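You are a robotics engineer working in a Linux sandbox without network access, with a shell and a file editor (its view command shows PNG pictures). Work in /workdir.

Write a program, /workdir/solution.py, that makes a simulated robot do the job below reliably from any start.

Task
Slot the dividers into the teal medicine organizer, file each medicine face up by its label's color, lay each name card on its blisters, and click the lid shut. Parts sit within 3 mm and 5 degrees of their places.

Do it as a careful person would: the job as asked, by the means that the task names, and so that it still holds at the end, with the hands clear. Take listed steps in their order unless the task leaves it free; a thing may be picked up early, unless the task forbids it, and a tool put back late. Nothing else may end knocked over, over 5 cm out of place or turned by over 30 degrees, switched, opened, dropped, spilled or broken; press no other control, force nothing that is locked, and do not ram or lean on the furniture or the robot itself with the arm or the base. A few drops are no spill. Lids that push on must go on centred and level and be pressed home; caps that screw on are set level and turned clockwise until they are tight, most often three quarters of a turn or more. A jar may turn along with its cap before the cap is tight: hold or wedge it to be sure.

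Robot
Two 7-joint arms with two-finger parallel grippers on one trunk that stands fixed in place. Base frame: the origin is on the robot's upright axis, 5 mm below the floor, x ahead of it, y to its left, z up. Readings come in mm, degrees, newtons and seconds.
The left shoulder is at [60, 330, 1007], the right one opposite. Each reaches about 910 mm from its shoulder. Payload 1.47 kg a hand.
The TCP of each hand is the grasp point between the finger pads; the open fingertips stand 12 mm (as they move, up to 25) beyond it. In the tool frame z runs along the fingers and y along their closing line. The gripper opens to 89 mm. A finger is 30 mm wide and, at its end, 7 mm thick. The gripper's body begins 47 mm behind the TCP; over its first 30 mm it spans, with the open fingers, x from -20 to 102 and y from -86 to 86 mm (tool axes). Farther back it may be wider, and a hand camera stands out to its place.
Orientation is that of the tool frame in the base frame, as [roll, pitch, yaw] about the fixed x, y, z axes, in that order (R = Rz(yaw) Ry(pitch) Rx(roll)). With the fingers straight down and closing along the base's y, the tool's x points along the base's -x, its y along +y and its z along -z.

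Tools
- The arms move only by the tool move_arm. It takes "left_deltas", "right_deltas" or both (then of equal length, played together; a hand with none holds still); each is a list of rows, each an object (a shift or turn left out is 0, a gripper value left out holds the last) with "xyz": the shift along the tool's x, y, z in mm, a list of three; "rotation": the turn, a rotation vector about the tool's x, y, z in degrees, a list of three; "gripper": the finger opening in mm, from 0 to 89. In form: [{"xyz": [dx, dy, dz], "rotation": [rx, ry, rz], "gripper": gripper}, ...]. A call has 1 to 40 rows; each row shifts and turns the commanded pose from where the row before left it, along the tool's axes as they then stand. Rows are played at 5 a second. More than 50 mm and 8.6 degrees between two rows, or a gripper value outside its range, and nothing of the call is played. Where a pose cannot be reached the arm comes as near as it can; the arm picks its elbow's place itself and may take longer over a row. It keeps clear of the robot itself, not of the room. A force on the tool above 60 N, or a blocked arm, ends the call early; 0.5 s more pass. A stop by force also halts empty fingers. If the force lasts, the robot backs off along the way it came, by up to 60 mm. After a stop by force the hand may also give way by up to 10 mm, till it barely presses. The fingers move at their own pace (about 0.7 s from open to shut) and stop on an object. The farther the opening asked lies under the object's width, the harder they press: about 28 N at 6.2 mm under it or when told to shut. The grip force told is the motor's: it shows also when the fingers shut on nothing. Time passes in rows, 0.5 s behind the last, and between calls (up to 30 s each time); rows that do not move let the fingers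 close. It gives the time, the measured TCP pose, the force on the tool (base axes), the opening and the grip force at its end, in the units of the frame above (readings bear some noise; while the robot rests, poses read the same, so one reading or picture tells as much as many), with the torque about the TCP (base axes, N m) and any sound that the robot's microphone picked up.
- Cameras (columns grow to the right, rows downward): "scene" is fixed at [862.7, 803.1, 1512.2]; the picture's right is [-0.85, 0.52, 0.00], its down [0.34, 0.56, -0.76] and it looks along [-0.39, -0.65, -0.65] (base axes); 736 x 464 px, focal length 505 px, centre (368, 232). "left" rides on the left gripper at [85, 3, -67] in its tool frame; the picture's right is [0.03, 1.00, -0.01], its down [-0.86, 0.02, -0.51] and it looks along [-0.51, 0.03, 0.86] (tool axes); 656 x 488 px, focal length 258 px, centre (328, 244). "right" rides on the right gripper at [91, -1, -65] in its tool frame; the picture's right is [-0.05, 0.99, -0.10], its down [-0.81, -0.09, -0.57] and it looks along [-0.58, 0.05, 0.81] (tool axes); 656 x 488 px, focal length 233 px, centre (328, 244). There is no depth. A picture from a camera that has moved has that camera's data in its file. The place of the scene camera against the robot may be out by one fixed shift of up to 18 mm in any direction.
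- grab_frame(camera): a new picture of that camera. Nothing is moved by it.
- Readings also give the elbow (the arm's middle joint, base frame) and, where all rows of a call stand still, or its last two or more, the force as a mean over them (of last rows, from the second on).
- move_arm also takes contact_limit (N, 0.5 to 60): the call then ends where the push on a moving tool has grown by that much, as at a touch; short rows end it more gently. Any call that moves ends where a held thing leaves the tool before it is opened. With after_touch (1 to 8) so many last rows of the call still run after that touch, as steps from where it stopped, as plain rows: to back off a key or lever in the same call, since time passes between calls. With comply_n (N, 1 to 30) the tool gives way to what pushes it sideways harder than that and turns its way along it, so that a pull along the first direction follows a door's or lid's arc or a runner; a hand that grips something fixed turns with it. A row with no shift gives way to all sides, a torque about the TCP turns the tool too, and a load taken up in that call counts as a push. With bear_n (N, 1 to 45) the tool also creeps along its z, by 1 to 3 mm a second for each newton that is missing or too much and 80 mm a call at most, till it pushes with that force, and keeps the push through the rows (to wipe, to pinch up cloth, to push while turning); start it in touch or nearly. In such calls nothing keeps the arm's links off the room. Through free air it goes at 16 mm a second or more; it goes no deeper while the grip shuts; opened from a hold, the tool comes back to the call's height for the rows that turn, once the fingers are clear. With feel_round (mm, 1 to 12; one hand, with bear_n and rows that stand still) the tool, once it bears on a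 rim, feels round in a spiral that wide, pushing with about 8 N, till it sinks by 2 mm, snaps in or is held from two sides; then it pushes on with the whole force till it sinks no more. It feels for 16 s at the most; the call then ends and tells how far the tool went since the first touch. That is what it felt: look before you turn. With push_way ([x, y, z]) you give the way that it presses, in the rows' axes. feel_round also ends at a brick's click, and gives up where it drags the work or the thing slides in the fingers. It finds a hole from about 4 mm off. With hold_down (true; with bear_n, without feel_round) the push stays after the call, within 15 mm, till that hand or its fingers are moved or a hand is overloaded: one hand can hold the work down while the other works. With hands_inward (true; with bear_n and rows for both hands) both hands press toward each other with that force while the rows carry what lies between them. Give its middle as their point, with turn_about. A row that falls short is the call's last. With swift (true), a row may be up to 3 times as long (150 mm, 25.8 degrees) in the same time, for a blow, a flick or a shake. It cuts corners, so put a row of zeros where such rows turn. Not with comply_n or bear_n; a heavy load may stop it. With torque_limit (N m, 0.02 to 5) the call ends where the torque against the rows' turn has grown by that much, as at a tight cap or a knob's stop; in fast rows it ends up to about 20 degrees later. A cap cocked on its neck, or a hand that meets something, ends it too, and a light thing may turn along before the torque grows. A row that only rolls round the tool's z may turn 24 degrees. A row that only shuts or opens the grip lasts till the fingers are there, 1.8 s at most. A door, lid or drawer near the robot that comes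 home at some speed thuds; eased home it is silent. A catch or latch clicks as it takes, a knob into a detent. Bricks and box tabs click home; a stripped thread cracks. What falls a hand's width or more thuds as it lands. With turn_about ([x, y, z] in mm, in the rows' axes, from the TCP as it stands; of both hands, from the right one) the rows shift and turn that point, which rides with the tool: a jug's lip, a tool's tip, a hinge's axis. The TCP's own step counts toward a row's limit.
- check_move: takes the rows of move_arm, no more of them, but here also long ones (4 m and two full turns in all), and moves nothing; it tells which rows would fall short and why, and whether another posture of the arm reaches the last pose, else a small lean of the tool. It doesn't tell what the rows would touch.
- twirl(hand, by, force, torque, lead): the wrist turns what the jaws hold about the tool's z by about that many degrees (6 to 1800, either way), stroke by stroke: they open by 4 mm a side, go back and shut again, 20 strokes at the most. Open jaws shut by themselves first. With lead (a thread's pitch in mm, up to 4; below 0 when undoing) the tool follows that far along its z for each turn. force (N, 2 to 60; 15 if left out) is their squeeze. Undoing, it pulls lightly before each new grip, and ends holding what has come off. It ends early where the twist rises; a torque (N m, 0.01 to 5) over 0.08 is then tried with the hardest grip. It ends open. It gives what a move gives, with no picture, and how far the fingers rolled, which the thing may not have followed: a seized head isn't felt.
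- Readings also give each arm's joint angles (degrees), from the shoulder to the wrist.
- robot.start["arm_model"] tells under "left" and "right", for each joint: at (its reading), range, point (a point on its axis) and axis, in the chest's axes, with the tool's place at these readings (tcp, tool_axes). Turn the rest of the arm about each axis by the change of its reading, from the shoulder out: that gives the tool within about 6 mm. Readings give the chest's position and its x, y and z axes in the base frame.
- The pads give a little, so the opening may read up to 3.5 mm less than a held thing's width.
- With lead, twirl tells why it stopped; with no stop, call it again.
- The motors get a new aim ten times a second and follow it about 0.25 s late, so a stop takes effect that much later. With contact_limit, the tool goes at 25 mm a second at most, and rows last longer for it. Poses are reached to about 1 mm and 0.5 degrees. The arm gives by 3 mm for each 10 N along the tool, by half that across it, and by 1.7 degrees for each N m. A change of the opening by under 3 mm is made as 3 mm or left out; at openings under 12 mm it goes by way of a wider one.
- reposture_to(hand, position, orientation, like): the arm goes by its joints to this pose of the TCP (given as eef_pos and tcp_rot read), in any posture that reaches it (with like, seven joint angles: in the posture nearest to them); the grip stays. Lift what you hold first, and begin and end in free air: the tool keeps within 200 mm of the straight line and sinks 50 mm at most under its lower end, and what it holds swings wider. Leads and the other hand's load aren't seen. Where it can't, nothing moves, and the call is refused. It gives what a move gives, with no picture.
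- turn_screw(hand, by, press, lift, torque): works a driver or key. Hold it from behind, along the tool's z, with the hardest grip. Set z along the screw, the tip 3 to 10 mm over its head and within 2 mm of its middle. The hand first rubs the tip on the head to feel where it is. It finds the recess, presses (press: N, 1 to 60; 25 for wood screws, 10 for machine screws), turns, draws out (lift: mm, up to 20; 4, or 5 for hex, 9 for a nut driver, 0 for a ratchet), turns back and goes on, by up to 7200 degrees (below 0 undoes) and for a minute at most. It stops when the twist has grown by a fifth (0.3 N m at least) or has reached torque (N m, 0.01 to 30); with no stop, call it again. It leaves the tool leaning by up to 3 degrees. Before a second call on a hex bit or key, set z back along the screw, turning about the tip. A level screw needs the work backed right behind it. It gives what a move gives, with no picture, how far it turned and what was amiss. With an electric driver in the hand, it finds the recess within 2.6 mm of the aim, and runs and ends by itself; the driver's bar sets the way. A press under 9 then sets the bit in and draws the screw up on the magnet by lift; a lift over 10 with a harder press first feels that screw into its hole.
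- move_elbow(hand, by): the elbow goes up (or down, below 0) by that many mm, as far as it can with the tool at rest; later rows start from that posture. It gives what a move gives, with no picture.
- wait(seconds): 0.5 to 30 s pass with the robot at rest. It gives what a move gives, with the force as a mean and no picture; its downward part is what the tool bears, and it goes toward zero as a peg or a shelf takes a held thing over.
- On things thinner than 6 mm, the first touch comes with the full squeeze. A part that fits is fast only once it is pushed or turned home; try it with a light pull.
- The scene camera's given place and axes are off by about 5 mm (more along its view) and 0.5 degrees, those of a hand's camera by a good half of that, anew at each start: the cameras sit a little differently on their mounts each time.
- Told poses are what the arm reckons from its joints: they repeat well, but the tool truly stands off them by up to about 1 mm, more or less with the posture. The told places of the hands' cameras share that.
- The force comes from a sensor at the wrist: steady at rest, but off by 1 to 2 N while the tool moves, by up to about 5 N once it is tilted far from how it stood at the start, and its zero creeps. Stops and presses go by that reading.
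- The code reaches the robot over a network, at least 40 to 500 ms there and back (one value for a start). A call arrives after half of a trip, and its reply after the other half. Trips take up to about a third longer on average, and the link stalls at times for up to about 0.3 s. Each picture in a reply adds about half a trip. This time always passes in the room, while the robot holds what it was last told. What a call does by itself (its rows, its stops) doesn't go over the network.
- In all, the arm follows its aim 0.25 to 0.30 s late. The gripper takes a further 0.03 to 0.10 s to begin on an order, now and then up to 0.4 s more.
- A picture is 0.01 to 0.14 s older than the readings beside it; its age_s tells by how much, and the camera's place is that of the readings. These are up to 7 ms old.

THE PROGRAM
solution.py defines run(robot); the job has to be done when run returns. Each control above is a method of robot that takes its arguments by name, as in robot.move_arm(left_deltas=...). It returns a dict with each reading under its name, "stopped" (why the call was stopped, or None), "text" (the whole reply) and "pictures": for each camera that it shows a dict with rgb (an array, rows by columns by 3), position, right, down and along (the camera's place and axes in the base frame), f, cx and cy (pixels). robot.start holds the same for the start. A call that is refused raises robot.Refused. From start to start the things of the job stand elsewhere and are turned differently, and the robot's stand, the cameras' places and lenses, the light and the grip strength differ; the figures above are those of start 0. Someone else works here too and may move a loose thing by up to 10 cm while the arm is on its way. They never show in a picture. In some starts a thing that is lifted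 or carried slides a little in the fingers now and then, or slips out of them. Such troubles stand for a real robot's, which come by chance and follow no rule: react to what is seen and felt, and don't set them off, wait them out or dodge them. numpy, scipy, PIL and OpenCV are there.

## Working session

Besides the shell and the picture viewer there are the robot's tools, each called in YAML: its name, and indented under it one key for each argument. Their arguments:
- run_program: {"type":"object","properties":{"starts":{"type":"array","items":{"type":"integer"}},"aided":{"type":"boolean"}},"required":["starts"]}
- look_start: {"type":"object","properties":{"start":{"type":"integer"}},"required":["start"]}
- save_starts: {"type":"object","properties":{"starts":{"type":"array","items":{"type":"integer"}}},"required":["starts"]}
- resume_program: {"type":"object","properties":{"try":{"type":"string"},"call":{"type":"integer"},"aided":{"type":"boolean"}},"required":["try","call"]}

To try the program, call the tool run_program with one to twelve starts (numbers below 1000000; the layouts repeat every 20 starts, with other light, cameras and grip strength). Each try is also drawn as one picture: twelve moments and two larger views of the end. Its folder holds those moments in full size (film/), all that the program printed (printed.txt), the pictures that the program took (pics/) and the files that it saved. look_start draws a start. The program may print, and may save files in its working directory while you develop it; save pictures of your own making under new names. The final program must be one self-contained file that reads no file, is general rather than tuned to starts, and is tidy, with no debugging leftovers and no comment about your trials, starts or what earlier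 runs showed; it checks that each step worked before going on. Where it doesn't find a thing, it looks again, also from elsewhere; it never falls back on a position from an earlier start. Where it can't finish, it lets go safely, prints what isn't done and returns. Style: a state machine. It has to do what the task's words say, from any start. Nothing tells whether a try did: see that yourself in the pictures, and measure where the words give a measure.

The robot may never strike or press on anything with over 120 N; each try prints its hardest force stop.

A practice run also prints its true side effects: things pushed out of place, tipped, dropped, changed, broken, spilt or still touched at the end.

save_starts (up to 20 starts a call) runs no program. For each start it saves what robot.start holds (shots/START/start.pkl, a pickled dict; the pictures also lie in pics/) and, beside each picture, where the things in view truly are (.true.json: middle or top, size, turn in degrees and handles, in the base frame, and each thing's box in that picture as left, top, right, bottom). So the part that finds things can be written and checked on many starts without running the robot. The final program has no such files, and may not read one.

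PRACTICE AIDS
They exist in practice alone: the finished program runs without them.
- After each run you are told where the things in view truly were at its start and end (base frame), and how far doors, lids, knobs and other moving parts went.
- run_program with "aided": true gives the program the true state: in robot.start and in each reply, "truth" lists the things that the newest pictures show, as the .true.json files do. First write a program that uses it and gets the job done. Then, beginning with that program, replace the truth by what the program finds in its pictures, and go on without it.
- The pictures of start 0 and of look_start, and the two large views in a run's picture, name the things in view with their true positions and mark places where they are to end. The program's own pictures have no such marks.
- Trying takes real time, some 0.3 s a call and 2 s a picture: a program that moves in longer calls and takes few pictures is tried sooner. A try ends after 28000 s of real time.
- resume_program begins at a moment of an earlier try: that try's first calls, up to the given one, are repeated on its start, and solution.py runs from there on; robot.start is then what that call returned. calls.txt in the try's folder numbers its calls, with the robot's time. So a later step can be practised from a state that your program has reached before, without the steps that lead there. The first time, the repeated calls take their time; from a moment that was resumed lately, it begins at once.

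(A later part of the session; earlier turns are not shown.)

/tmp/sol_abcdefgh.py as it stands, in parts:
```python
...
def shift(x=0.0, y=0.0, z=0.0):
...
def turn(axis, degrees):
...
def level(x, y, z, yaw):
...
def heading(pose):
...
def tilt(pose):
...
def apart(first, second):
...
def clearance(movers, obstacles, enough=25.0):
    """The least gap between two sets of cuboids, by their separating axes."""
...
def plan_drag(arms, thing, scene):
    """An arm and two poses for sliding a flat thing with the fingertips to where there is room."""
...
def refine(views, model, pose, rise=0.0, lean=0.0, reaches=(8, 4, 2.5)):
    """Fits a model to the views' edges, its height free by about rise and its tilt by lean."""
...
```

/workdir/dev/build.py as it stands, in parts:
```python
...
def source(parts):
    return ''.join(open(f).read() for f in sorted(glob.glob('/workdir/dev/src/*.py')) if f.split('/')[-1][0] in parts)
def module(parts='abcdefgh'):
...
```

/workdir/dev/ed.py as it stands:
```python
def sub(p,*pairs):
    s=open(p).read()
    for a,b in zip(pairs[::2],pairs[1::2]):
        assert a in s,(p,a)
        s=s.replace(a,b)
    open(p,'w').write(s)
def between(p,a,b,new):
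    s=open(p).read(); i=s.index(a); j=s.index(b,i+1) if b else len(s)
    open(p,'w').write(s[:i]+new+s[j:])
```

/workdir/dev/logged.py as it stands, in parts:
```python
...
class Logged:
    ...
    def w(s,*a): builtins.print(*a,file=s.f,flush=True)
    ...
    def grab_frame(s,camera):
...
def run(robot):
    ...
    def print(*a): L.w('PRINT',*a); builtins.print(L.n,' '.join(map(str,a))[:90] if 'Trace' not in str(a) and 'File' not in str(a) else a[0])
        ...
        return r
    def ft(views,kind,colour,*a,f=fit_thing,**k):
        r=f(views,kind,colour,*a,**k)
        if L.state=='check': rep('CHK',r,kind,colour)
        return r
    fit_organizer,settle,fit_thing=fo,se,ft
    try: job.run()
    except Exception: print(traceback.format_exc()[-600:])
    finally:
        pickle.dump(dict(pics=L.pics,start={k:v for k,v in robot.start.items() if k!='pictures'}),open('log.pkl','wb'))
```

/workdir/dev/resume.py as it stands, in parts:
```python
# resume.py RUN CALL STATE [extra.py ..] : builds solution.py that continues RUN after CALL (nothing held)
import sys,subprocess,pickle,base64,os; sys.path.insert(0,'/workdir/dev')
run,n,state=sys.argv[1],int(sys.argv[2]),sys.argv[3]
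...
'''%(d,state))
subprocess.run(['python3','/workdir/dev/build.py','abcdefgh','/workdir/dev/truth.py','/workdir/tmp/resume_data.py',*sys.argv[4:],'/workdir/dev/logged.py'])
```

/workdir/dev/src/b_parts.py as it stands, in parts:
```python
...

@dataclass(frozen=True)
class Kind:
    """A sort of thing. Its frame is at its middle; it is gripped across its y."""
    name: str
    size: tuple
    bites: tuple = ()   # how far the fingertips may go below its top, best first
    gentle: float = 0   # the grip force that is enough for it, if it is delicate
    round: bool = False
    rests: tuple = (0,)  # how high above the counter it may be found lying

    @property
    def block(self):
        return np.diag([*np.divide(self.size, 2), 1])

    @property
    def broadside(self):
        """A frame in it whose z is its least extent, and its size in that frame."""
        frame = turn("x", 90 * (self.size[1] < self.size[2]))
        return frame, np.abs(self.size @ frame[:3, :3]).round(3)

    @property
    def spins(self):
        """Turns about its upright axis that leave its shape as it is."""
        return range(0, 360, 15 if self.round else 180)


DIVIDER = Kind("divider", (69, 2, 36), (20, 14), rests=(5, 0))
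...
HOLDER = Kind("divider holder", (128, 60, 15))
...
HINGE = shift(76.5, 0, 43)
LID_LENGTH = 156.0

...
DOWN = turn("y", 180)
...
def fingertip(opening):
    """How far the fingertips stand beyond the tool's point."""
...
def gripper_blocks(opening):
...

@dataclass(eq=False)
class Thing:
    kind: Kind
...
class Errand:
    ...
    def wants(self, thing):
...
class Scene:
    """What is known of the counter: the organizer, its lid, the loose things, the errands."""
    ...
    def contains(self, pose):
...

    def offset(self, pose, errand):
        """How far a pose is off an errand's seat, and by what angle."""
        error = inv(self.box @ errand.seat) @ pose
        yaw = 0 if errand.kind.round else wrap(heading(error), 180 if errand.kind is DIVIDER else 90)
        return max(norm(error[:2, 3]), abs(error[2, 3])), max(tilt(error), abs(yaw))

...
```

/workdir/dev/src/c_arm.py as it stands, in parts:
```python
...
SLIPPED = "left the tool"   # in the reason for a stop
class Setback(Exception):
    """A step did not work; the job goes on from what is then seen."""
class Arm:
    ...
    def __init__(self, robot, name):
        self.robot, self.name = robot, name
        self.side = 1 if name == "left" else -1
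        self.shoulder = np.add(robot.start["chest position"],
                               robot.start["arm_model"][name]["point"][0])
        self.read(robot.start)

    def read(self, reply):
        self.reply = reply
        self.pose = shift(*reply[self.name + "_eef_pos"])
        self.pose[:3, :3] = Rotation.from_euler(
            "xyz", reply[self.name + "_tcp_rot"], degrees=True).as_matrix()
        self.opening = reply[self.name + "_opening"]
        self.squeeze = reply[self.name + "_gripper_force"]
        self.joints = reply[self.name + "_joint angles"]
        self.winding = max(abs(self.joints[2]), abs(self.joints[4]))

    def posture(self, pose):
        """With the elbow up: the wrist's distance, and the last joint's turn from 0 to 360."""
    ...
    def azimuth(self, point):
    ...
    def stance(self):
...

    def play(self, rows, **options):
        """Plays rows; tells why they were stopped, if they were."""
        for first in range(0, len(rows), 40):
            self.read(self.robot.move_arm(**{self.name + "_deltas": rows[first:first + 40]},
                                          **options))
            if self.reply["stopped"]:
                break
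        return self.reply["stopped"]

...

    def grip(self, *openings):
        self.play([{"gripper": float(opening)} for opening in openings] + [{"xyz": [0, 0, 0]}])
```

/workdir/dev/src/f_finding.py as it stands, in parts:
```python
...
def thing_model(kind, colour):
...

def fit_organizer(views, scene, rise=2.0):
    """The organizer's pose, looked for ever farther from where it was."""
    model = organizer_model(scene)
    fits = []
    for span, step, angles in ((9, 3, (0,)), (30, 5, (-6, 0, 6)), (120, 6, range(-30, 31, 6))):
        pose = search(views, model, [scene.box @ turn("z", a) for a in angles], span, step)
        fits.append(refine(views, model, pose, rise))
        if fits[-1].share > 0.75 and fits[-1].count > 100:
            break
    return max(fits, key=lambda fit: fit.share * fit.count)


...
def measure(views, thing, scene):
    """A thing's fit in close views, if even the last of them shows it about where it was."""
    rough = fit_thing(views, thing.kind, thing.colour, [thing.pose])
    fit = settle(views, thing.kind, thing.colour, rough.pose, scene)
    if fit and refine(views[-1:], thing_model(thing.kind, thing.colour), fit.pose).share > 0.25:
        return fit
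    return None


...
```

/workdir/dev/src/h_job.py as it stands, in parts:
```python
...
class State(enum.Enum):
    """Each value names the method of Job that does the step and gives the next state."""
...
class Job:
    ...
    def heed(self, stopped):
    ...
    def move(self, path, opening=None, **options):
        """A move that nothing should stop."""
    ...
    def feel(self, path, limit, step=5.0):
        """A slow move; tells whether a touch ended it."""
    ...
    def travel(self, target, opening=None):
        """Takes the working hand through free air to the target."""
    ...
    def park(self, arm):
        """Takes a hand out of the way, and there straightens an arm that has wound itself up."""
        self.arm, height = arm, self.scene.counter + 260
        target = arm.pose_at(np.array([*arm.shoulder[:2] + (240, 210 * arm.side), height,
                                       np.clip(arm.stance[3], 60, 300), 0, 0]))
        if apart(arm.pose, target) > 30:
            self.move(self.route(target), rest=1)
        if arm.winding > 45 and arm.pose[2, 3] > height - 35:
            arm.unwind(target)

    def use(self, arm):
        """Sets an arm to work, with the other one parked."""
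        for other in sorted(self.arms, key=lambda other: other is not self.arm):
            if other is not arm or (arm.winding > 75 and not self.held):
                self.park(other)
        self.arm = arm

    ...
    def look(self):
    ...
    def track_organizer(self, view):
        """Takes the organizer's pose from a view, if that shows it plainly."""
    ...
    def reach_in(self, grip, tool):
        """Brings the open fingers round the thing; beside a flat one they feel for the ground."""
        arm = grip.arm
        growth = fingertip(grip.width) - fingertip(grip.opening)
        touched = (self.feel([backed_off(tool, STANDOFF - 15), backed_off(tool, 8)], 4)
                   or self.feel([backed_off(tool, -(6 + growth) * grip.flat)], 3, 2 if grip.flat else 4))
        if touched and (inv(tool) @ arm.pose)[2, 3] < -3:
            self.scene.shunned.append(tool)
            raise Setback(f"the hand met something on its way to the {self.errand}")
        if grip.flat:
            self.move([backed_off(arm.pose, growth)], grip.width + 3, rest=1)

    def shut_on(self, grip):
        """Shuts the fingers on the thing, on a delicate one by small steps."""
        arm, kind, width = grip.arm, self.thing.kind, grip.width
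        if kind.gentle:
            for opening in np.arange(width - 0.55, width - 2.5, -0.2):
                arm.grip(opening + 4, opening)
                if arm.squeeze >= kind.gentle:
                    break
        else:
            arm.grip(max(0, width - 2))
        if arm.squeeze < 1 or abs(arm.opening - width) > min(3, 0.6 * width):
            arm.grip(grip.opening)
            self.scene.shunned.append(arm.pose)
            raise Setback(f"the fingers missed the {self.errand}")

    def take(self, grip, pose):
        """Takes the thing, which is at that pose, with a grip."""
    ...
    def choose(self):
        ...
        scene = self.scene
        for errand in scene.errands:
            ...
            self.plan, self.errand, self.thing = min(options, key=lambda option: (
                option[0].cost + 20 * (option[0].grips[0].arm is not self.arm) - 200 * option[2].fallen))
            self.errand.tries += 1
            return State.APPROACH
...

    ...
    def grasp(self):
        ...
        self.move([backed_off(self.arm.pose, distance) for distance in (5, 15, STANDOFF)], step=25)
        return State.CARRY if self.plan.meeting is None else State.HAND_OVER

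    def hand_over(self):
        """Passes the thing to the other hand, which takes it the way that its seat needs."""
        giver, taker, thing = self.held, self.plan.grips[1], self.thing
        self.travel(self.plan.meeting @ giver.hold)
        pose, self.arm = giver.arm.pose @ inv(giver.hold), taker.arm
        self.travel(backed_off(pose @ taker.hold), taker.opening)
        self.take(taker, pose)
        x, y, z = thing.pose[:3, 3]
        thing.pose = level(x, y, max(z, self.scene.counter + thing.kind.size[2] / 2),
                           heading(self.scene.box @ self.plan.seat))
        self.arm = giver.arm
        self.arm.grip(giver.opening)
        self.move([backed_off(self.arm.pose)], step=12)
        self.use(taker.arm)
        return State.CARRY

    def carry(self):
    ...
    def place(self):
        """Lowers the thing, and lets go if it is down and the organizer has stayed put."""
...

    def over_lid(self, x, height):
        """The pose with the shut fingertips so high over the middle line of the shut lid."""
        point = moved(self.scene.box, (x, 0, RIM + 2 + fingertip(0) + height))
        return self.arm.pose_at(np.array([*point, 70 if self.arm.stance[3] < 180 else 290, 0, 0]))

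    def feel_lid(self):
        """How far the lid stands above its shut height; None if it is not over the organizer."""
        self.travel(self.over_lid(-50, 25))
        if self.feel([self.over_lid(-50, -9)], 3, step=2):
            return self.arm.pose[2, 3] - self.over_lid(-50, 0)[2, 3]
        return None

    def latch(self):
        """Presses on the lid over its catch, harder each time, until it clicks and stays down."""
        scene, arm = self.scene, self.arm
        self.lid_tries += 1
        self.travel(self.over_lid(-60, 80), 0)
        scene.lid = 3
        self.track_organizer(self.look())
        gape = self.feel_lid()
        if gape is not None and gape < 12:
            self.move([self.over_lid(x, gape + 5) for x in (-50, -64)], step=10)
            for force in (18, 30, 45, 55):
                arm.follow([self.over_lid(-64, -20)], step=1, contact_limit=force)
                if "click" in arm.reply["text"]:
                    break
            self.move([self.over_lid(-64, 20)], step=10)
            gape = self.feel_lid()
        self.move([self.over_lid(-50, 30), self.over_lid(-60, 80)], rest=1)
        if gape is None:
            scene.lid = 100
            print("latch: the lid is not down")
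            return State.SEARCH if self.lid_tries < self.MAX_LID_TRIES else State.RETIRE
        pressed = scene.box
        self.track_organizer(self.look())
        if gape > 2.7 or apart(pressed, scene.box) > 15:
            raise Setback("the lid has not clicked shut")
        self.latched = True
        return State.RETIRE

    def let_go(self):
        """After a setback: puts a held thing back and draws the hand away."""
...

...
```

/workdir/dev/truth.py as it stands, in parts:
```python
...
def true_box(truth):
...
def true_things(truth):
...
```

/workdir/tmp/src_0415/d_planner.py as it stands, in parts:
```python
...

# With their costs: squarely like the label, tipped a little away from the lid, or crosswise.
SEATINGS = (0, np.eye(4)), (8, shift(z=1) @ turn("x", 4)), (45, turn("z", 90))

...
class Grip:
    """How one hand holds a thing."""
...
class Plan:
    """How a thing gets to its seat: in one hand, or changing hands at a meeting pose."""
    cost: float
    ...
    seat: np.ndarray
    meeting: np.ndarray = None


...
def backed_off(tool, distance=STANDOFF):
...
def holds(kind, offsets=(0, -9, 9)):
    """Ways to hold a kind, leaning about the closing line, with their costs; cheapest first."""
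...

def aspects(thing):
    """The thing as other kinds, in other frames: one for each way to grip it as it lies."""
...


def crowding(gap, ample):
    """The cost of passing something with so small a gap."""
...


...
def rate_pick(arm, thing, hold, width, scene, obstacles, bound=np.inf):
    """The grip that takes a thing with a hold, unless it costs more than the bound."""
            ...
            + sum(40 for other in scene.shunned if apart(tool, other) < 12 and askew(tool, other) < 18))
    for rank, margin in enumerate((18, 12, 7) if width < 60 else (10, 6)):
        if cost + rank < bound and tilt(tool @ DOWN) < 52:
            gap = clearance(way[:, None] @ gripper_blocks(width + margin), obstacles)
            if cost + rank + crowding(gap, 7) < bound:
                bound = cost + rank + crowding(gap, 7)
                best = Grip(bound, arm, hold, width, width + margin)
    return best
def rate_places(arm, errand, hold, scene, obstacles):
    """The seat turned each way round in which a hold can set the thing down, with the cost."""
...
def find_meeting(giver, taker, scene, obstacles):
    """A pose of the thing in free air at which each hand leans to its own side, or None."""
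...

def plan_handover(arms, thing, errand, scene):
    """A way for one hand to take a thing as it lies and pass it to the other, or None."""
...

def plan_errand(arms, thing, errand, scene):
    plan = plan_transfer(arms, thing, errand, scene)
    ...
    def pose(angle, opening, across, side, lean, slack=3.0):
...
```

View /workdir/tmp/m.png

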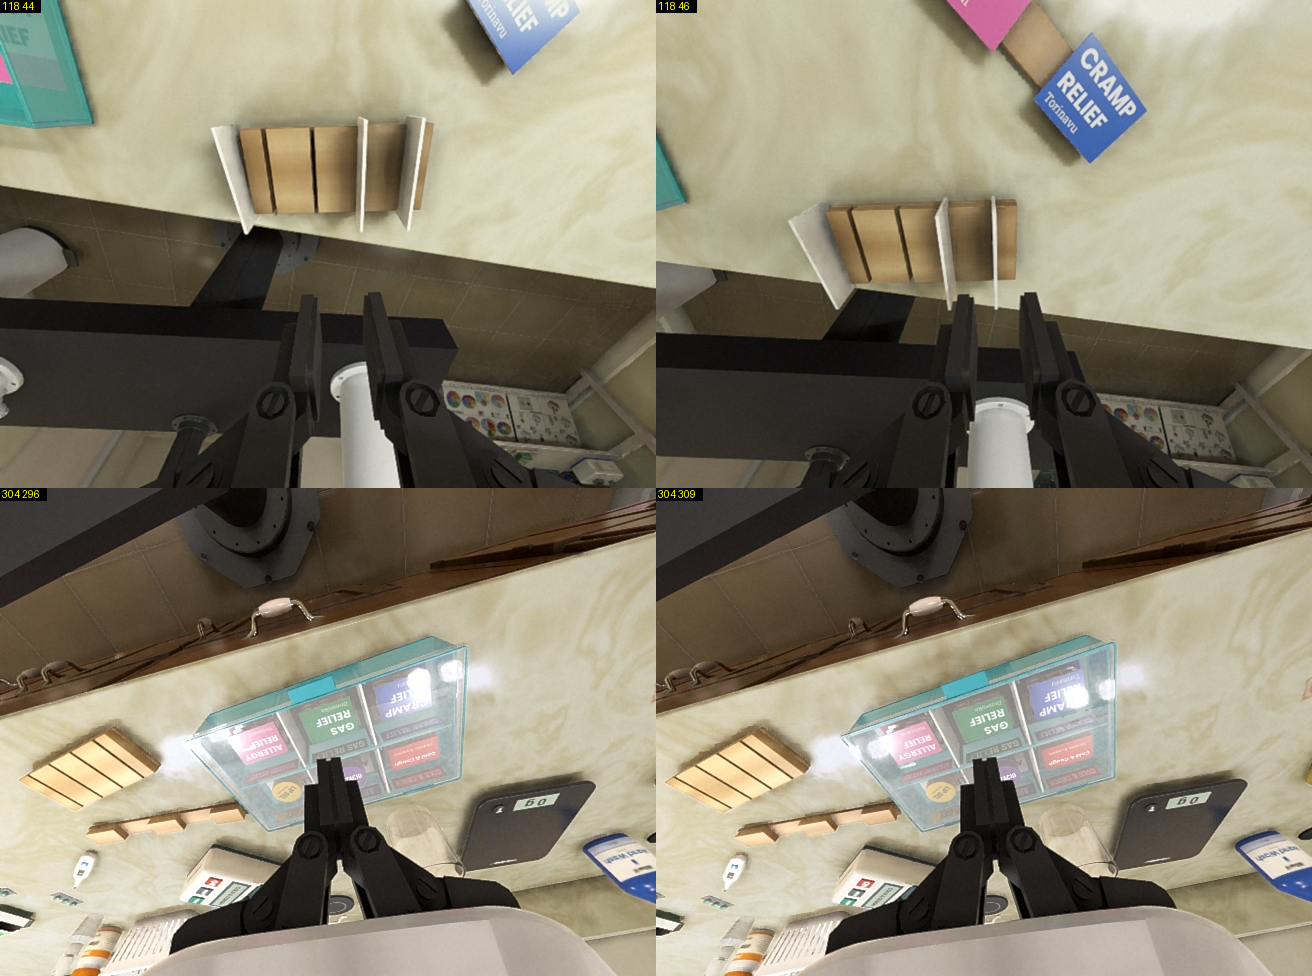

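```bash
cd /workdir && python3 - <<'EOF'
import sys; sys.path.insert(0,'/workdir/dev')
from ed import *
S='/workdir/dev/src/'
sub(S+'c_arm.py','''        self.reply = reply
''','','''        self.read(robot.start)
''','''        self.clicks = 0
        self.read(robot.start)
''','''        self.winding = max(abs(self.joints[2]), abs(self.joints[4]))
''','''        self.support = reply[self.name + "_force"][2]
        self.clicks += "click" in reply.get("text", "")
''','''    def play(self, rows, **options):''','''    @property
    def winding(self):
        """How far the joints have strayed from the plain posture with the elbow up."""
        swing = self.joints[0] + self.side * self.azimuth(self.pose[:3, 3])
        return max(abs(swing), abs(self.joints[2]), abs(self.joints[4]))

    def play(self, rows, **options):''')
sub(S+'d_planner.py','''changing hands at a meeting pose."""''','''changing hands at meeting poses."""''',"    meeting: np.ndarray = None\n","    meetings: tuple = ()\n",
'''    for rank, margin in enumerate((18, 12, 7) if width < 60 else (10, 6)):
        if cost + rank < bound and tilt(tool @ DOWN) < 52:
            gap = clearance(way[:, None] @ gripper_blocks(width + margin), obstacles)
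            if cost + rank + crowding(gap, 7) < bound:
                bound = cost + rank + crowding(gap, 7)
''','''    inside = scene.contains(thing.pose)
    margins = {10: 0, 6: 1} if thing.fallen else {18: 0, 12: 1, 7: 2}
    for margin, extra in (margins | ({3.5: 15} if inside else {})).items():
        if cost + extra < bound and tilt(tool @ DOWN) < 52:
            gap = clearance(way[:, None] @ gripper_blocks(width + margin), obstacles) + GIVE * inside
            if cost + extra + crowding(gap, 7) < bound:
                bound = cost + extra + crowding(gap, 7)
''','''
# With their costs: squarely''','''GIVE = 2.0          # by which the loose organizer yields to fingers that reach into it

# With their costs: squarely''')
between(S+'d_planner.py','def plan_handover(','def plan_errand(','''def first_grips(arms, thing, scene, obstacles):
    """Every way to take a thing as it lies, cheapest first."""
    grips = []
    for arm, (aspect, frame) in itertools.product(arms, aspects(thing.kind)):
        end = max(aspect.size[0] / 2 - 11, 9)
        options = holds(aspect, (0, -end, end)) if (thing.pose @ frame)[2, 2] > 0.35 else ()
        for (cost, hold), angle in itertools.product(options, (0, 180)):
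            grip = rate_pick(arm, thing, frame @ turn("z", angle) @ hold, aspect.size[1], scene, obstacles)
            if grip:
                flat = aspect.size[2] < 5
                grips.append(replace(grip, cost=grip.cost + cost * (1 + flat) + 15 * flat, flat=flat))
    return sorted(grips, key=lambda grip: grip.cost)


def middle_grips(arm, kind):
    """Ways to hold a thing squarely from any side while the other hand changes its grip."""
    return [Grip(cost, arm, frame @ turn("z", angle) @ hold, aspect.size[1], aspect.size[1] + 16)
            for aspect, frame in aspects(kind) if aspect.size[2] > 5
            for cost, hold in holds(aspect)[:1] for angle in (0, 180)]


def last_grips(arms, errand, scene, obstacles):
    """Ways to hold a thing for setting it down, each with its seat, cheapest first."""
    kind, options = errand.kind, []
    for arm, (cost, hold) in itertools.product(arms, holds(kind)):
        places = rate_places(arm, errand, hold, scene, obstacles)
        place_cost, seat = min(places, key=lambda place: place[0], default=(np.inf, None))
        for angle in range(0, 360, 90 if kind.round else 180) if place_cost < np.inf else ():
            grip = Grip(cost + place_cost, arm, turn("z", angle) @ hold, kind.size[1], kind.size[1] + 16)
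            options.append((grip, seat @ turn("z", -angle)))
    return sorted(options, key=lambda option: option[0].cost)


def plan_handover(arms, thing, errand, scene):
    """A way to take a thing as it lies and pass it from hand to hand, once or twice; or None."""
    @functools.cache
    def meeting(*grips):
        hands = [np.concatenate([backed_off(grip.hold, distance) @ gripper_blocks(grip.opening)
                                 for distance in (0, 25)]) for grip in grips]
        return find_meeting(*grips, scene, obstacles) if clearance(*hands, enough=3) > 2 else None

    obstacles = scene.obstacles(but=thing)
    firsts, lasts = first_grips(arms, thing, scene, obstacles), last_grips(arms, errand, scene, obstacles)
    middles = [grip for arm in arms for grip in middle_grips(arm, thing.kind)]
    chains = [((first, last), seat) for first in firsts[:120] for last, seat in lasts[:80]]
    chains += [((first, middle, last), seat)
               for first in firsts[:30] for middle in middles for last, seat in lasts[:20]]
    plans = [Plan(sum(30 + grip.cost for grip in grips) - 30, grips, seat) for grips, seat in chains
             if all(giver.arm is not taker.arm for giver, taker in itertools.pairwise(grips))]
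    for plan in sorted(plans, key=lambda plan: plan.cost):
        if all(meeting(*pair) is not None for pair in itertools.pairwise(plan.grips)):
            return replace(plan, meetings=tuple(meeting(*pair) for pair in itertools.pairwise(plan.grips)))
    return None


''')
between(S+'d_planner.py','def aspects(','def crowding(','''def aspects(kind):
    """A kind as other kinds, in other frames: one for each side and way to grip it from there."""
    for order, side in itertools.product(itertools.permutations(range(3)), (1, -1)):
        frame = np.eye(4)[:, [*order, 3]]
        frame[:3, 2] *= side
        frame[:3, 0] = np.cross(frame[:3, 1], frame[:3, 2])
        length, width, height = np.take(kind.size, order)
        if width < 75:
            yield replace(kind, size=(length, width, height), round=False,
                          bites=(15, 9) if height > 5 else (1,)), frame


''')
sub(S+'d_planner.py','@dataclass\nclass Grip:','@dataclass(eq=False)\nclass Grip:')
sub(S+'f_finding.py','def fit_organizer(views, scene, rise=2.0):','def fit_organizer(views, scene):','refine(views, model, pose, rise))','refine(views, model, pose, rise=2.0 * (scene.lid > 60)))',
'''    if fit and refine(views[-1:], thing_model(thing.kind, thing.colour), fit.pose).share > 0.25:
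        return fit
    return None
''','''    if not fit or refine(views[-1:], thing_model(thing.kind, thing.colour), fit.pose).share < 0.25:
        return None
    if thing.kind.round:
        fit.pose[:3, :3] = thing.pose[:3, :3]
    return fit
''')
H=S+'h_job.py'
sub(H,'arm.winding > 45 and','arm.winding > 20 and','arm.winding > 75 and','arm.winding > 55 and',
'''        growth = fingertip(grip.width) - fingertip(grip.opening)
''','''        growth = fingertip(grip.width) - fingertip(arm.opening)
''','self.move([backed_off(arm.pose, growth)], grip.width + 3, rest=1)','arm.push(-growth - 0.4)',
'''        if arm.squeeze < 1 or abs(arm.opening - width) > min(3, 0.6 * width):
''','''        if not arm.pinches(width):
''',
'''        return State.CARRY if self.plan.meeting is None else State.HAND_OVER
''','''        if not self.thing.kind.gentle and not self.arm.pinches(self.held.width):
            self.heed(SLIPPED)
        return State.HAND_OVER if self.plan.meetings else State.CARRY
''','''        """Passes the thing to the other hand, which takes it the way that its seat needs."""
        giver, taker, thing = self.held, self.plan.grips[1], self.thing
        self.travel(self.plan.meeting @ giver.hold)
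''','''        """Passes the thing to the other hand, which takes it from another side."""
        giver, taker, thing, plan = self.held, self.plan.grips[1], self.thing, self.plan
        self.travel(plan.meetings[0] @ giver.hold)
''','''        x, y, z = thing.pose[:3, 3]
        thing.pose = level(x, y, max(z, self.scene.counter + thing.kind.size[2] / 2),
                           heading(self.scene.box @ self.plan.seat))
        self.arm = giver.arm
''','''        thing.pose = thing.pose @ giver.hold @ inv(taker.hold)      # should it have to be put back
        plan.grips, plan.meetings, self.arm = plan.grips[1:], plan.meetings[1:], giver.arm
''','''        self.use(taker.arm)
        return State.CARRY
''','''        self.use(taker.arm)
        return State.HAND_OVER if plan.meetings else State.CARRY
''','''                option[0].cost + 20 * (option[0].grips[0].arm is not self.arm) - 200 * option[2].fallen))
''','''                not scene.astray(option[2]),
                option[0].cost + 20 * (option[0].grips[0].arm is not self.arm)))
''')
between(H,'    def over_lid(','    def let_go(','''    def over_lid(self, x, height):
        """The pose with the shut fingertips so high over the middle line of the shut lid."""
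        arm, point = self.arm, self.scene.box @ shift(x, 0, LID_TOP + fingertip(0) + height)
        return min((point @ turn("z", yaw) @ DOWN for yaw in (-90, 90)),
                   key=lambda pose: abs(arm.posture(pose)[1] - arm.stance[3]))

    def feel_lid(self):
        """How far the lid stands above its shut height; None if it is not over the organizer."""
        self.travel(self.over_lid(-55, 25))
        if self.feel([self.over_lid(-55, -9)], 3, step=2):
            return self.arm.pose[2, 3] - self.over_lid(-55, 0)[2, 3]
        return None

    def press_lid(self, gape):
        """Presses over the catch, a little harder each time, till it clicks."""
        arm = self.arm
        self.move([self.over_lid(x, gape + 4) for x in (-55, -69)], step=10)
        idle, clicks = arm.support, arm.clicks
        for _ in range(20):
            if arm.push(2.5) or arm.clicks > clicks or arm.support - idle > 52:
                break
        arm.push(-0.6 * max(arm.support - idle, 5))
        self.move([self.over_lid(-69, 20)], step=10)

    def latch(self):
        """Feels that the lid is down, presses it home, and feels that it stays there."""
        scene, arm = self.scene, self.arm
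        self.lid_tries += 1
        self.use(arm)
        self.travel(self.over_lid(-60, 80), 0)
        scene.lid = 3
        self.track_organizer(self.look())
        gape = ajar = self.feel_lid()
        if ajar is not None and (1.5 if arm.clicks else -5) < ajar < 12:
            self.press_lid(ajar)
            gape = self.feel_lid()
        self.move([self.over_lid(-55, 30), self.over_lid(-60, 80)], rest=1)
        if gape is None:
            scene.lid = 100
            print("latch: the lid is not down")
            return State.SEARCH if self.lid_tries < self.MAX_LID_TRIES else State.RETIRE
        pressed = scene.box
        self.track_organizer(self.look())
        if gape > max(3.2, ajar - 4.5) or apart(pressed, scene.box) > 15:
            raise Setback("the lid has not clicked shut")
        self.latched = True
        return State.RETIRE

''')
sub(S+'c_arm.py','''    def grip(self, *openings):
        self.play([{"gripper": float(opening)} for opening in openings] + [{"xyz": [0, 0, 0]}])
''','''    def push(self, distance):
        """Creeps along the tool's axis, whatever it meets."""
        count = int(abs(distance)) + 1
        return self.play([{"xyz": [0, 0, float(distance / count)]}] * count + [{"xyz": [0, 0, 0]}])

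    def grip(self, *openings):
        self.play([{"gripper": float(opening)} for opening in openings] + [{"xyz": [0, 0, 0]}])

    def pinches(self, width):
        """Whether the fingers press on something of that width."""
        return self.squeeze >= 1 and abs(self.opening - width) < min(3, 0.6 * width)
''')
sub(S+'b_parts.py','LID_LENGTH = 156.0','LID_LENGTH, LID_TOP = 156.0, 45.0','''    def offset(self, pose, errand):''','''    def astray(self, thing):
        """Whether a thing has fallen, or is a divider that stands on its edge outside the holder."""
        return thing.fallen or (thing.kind is DIVIDER and thing.pose[2, 3] < self.counter + 20.5)

    def offset(self, pose, errand):''')
sub('/workdir/dev/logged.py',"    finally:\n","""    else:
        T=robot.grab_frame(camera='scene').get('truth'); B=true_box(T or [])
        if B is not None:
            sc=Scene(box=B); o=[]
            for t in true_things(T):
                if t.kind is not HOLDER: o.append((*min(sc.offset(t.pose,e) for e in job.scene.errands if e.wants(t)),t.tilt,t.colour[:2]+t.kind.name[0]))
            o.sort(reverse=True); L.w('END',o); builtins.print('END n%d'%len(o),*('%s %.1f'%(x[3],x[0]) for x in o[:3]),'yaw %.0f tilt %d'%(max(x[1] for x in o),max(x[2] for x in o)))
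    finally:
""")
EOF
cat dev/t_hand.py
```

```text
from t_plan import *
def two(s):
    arms,sc=setup(s); rng=np.random.default_rng(s); out=[]; t0=time.time()
    D=[t for t in sc.things if t.kind is DIVIDER]; k=rng.integers(4)
    for t,e in zip(D[:k],sc.errands): sc.things.remove(t); e.done=True
    th=D[k]; e=sc.errands[k]
    for inside in (0,0,0,1,1,1):
        while True:
            p=(rng.uniform(-70,70),rng.uniform(-110,110),5) if inside else (rng.uniform(-110,40),rng.uniform(-350,-120),1)
            th.pose=sc.box@level(*p,rng.uniform(0,360))@turn('x',90)
            if clearance(th.pose@DIVIDER.block,sc.obstacles(th))>.5: break
        P=plan_errand(arms,th,e,sc)
        out.append('(%d %d %d)'%(*p[:2],heading(inv(sc.box)@th.pose)%180)+(' NONE' if not P else ' c%.0f w%d l%d'%(P.cost,P.grips[0].width,tilt(th.pose@P.grips[0].hold@DOWN))))
    return '%d %.1fs '%(s,time.time()-t0)+' | '.join(out)
print('\n'.join(Pool(2).map(two,range(12))))
```

```bash
cd /workdir/dev && sed -i "s/' c%.0f w%d l%d'%(P.cost,/' c%.0f n%d w%d l%d'%(P.cost,len(P.grips),/; s/out.append('(%d %d %d)'%(\*p\[:2\],heading(inv(sc.box)@th.pose)%180)+(' NONE' if not P else/out.append(('(%d %d %d) NONE'%(*p[:2],heading(inv(sc.box)@th.pose)%180)+dr(arms,th,sc,e) if not P else/" t_hand.py && python3 - <<'EOF'
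import sys; sys.path.insert(0,'/workdir/dev')
from ed import *
sub('/workdir/dev/t_hand.py','def two(s):','''def dr(arms,th,sc,e):
    for i in range(3):
        try: a,(p,q)=plan_drag(arms,th,sc)
        except Setback: return ' NODRAG'
        th.pose=q@inv(p)@th.pose
        if plan_errand(arms,th,e,sc): return ' drag%d'%(i+1)
    return ' STUCK'
def two(s):''')
EOF
time python3 t_hand.py
```

```text
0 4.6s  c45 n2 w69 l0 |  c45 n2 w69 l0 |  c45 n2 w69 l0 |  c45 n2 w69 l0 |  c53 n2 w69 l0 |  c60 n2 w69 l0
1 4.7s  c81 n3 w36 l0 |  c55 n2 w69 l0 |  c46 n2 w69 l0 |  c61 n2 w69 l0 |  c54 n2 w69 l0 |  c62 n2 w69 l0
2 5.6s  c45 n2 w69 l0 |  c80 n3 w36 l0 |  c45 n2 w69 l0 |  c60 n2 w69 l0 |  c60 n2 w69 l0 |  c52 n2 w69 l0
3 5.4s  c45 n2 w69 l0 |  c63 n2 w69 l0 |  c78 n2 w36 l0 |  c45 n2 w69 l0 |  c50 n2 w69 l0 |  c60 n2 w69 l0
4 5.6s  c45 n2 w69 l0 |  c78 n2 w36 l0 |  c45 n2 w69 l0 |  c58 n2 w69 l0 |  c45 n2 w69 l0 |  c45 n2 w69 l0
5 4.8s  c46 n2 w69 l0 |  c54 n2 w69 l0 |  c78 n2 w36 l0 |  c52 n2 w69 l0 |  c60 n2 w69 l0 |  c45 n2 w69 l0
6 4.9s  c109 n2 w69 l39 |  c45 n2 w69 l0 |  c80 n3 w36 l0 |  c45 n2 w69 l0 |  c60 n2 w69 l0 |  c60 n2 w69 l0
7 5.4s  c45 n2 w69 l0 |  c73 n2 w69 l10 |  c47 n2 w69 l0 |  c52 n2 w69 l0 |  c60 n2 w69 l0 |  c45 n2 w69 l0
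8 5.2s  c93 n2 w69 l4 |  c76 n2 w69 l4 |  c45 n2 w69 l0 |  c47 n2 w69 l0 |  c60 n2 w69 l0 |  c50 n2 w69 l0
9 5.3s  c80 n2 w36 l0 |  c45 n2 w69 l0 |  c78 n2 w36 l0 |  c51 n2 w69 l0 |  c60 n2 w69 l0 |  c45 n2 w69 l0
10 5.5s  c70 n2 w69 l0 |  c96 n3 w36 l0 |  c45 n2 w69 l0 |  c45 n2 w69 l0 |  c60 n2 w69 l0 |  c60 n2 w69 l0
11 5.2s  c46 n2 w69 l0 |  c46 n2 w69 l0 |  c45 n2 w69 l0 |  c50 n2 w69 l0 |  c54 n2 w69 l0 |  c54 n2 w69 l0
real	0m32.905s
user	1m2.460s
sys	0m0.154s
```

```bash
cd /workdir && echo "def want_drop(j,n,rng): return j.thing.kind is DIVIDER and n<2 and rng.random()<.55" > dev/x_div.py && python3 dev/build.py abcdefgh dev/truth.py dev/inject.py dev/x_div.py dev/logged.py
```

```text
1993 lines
```

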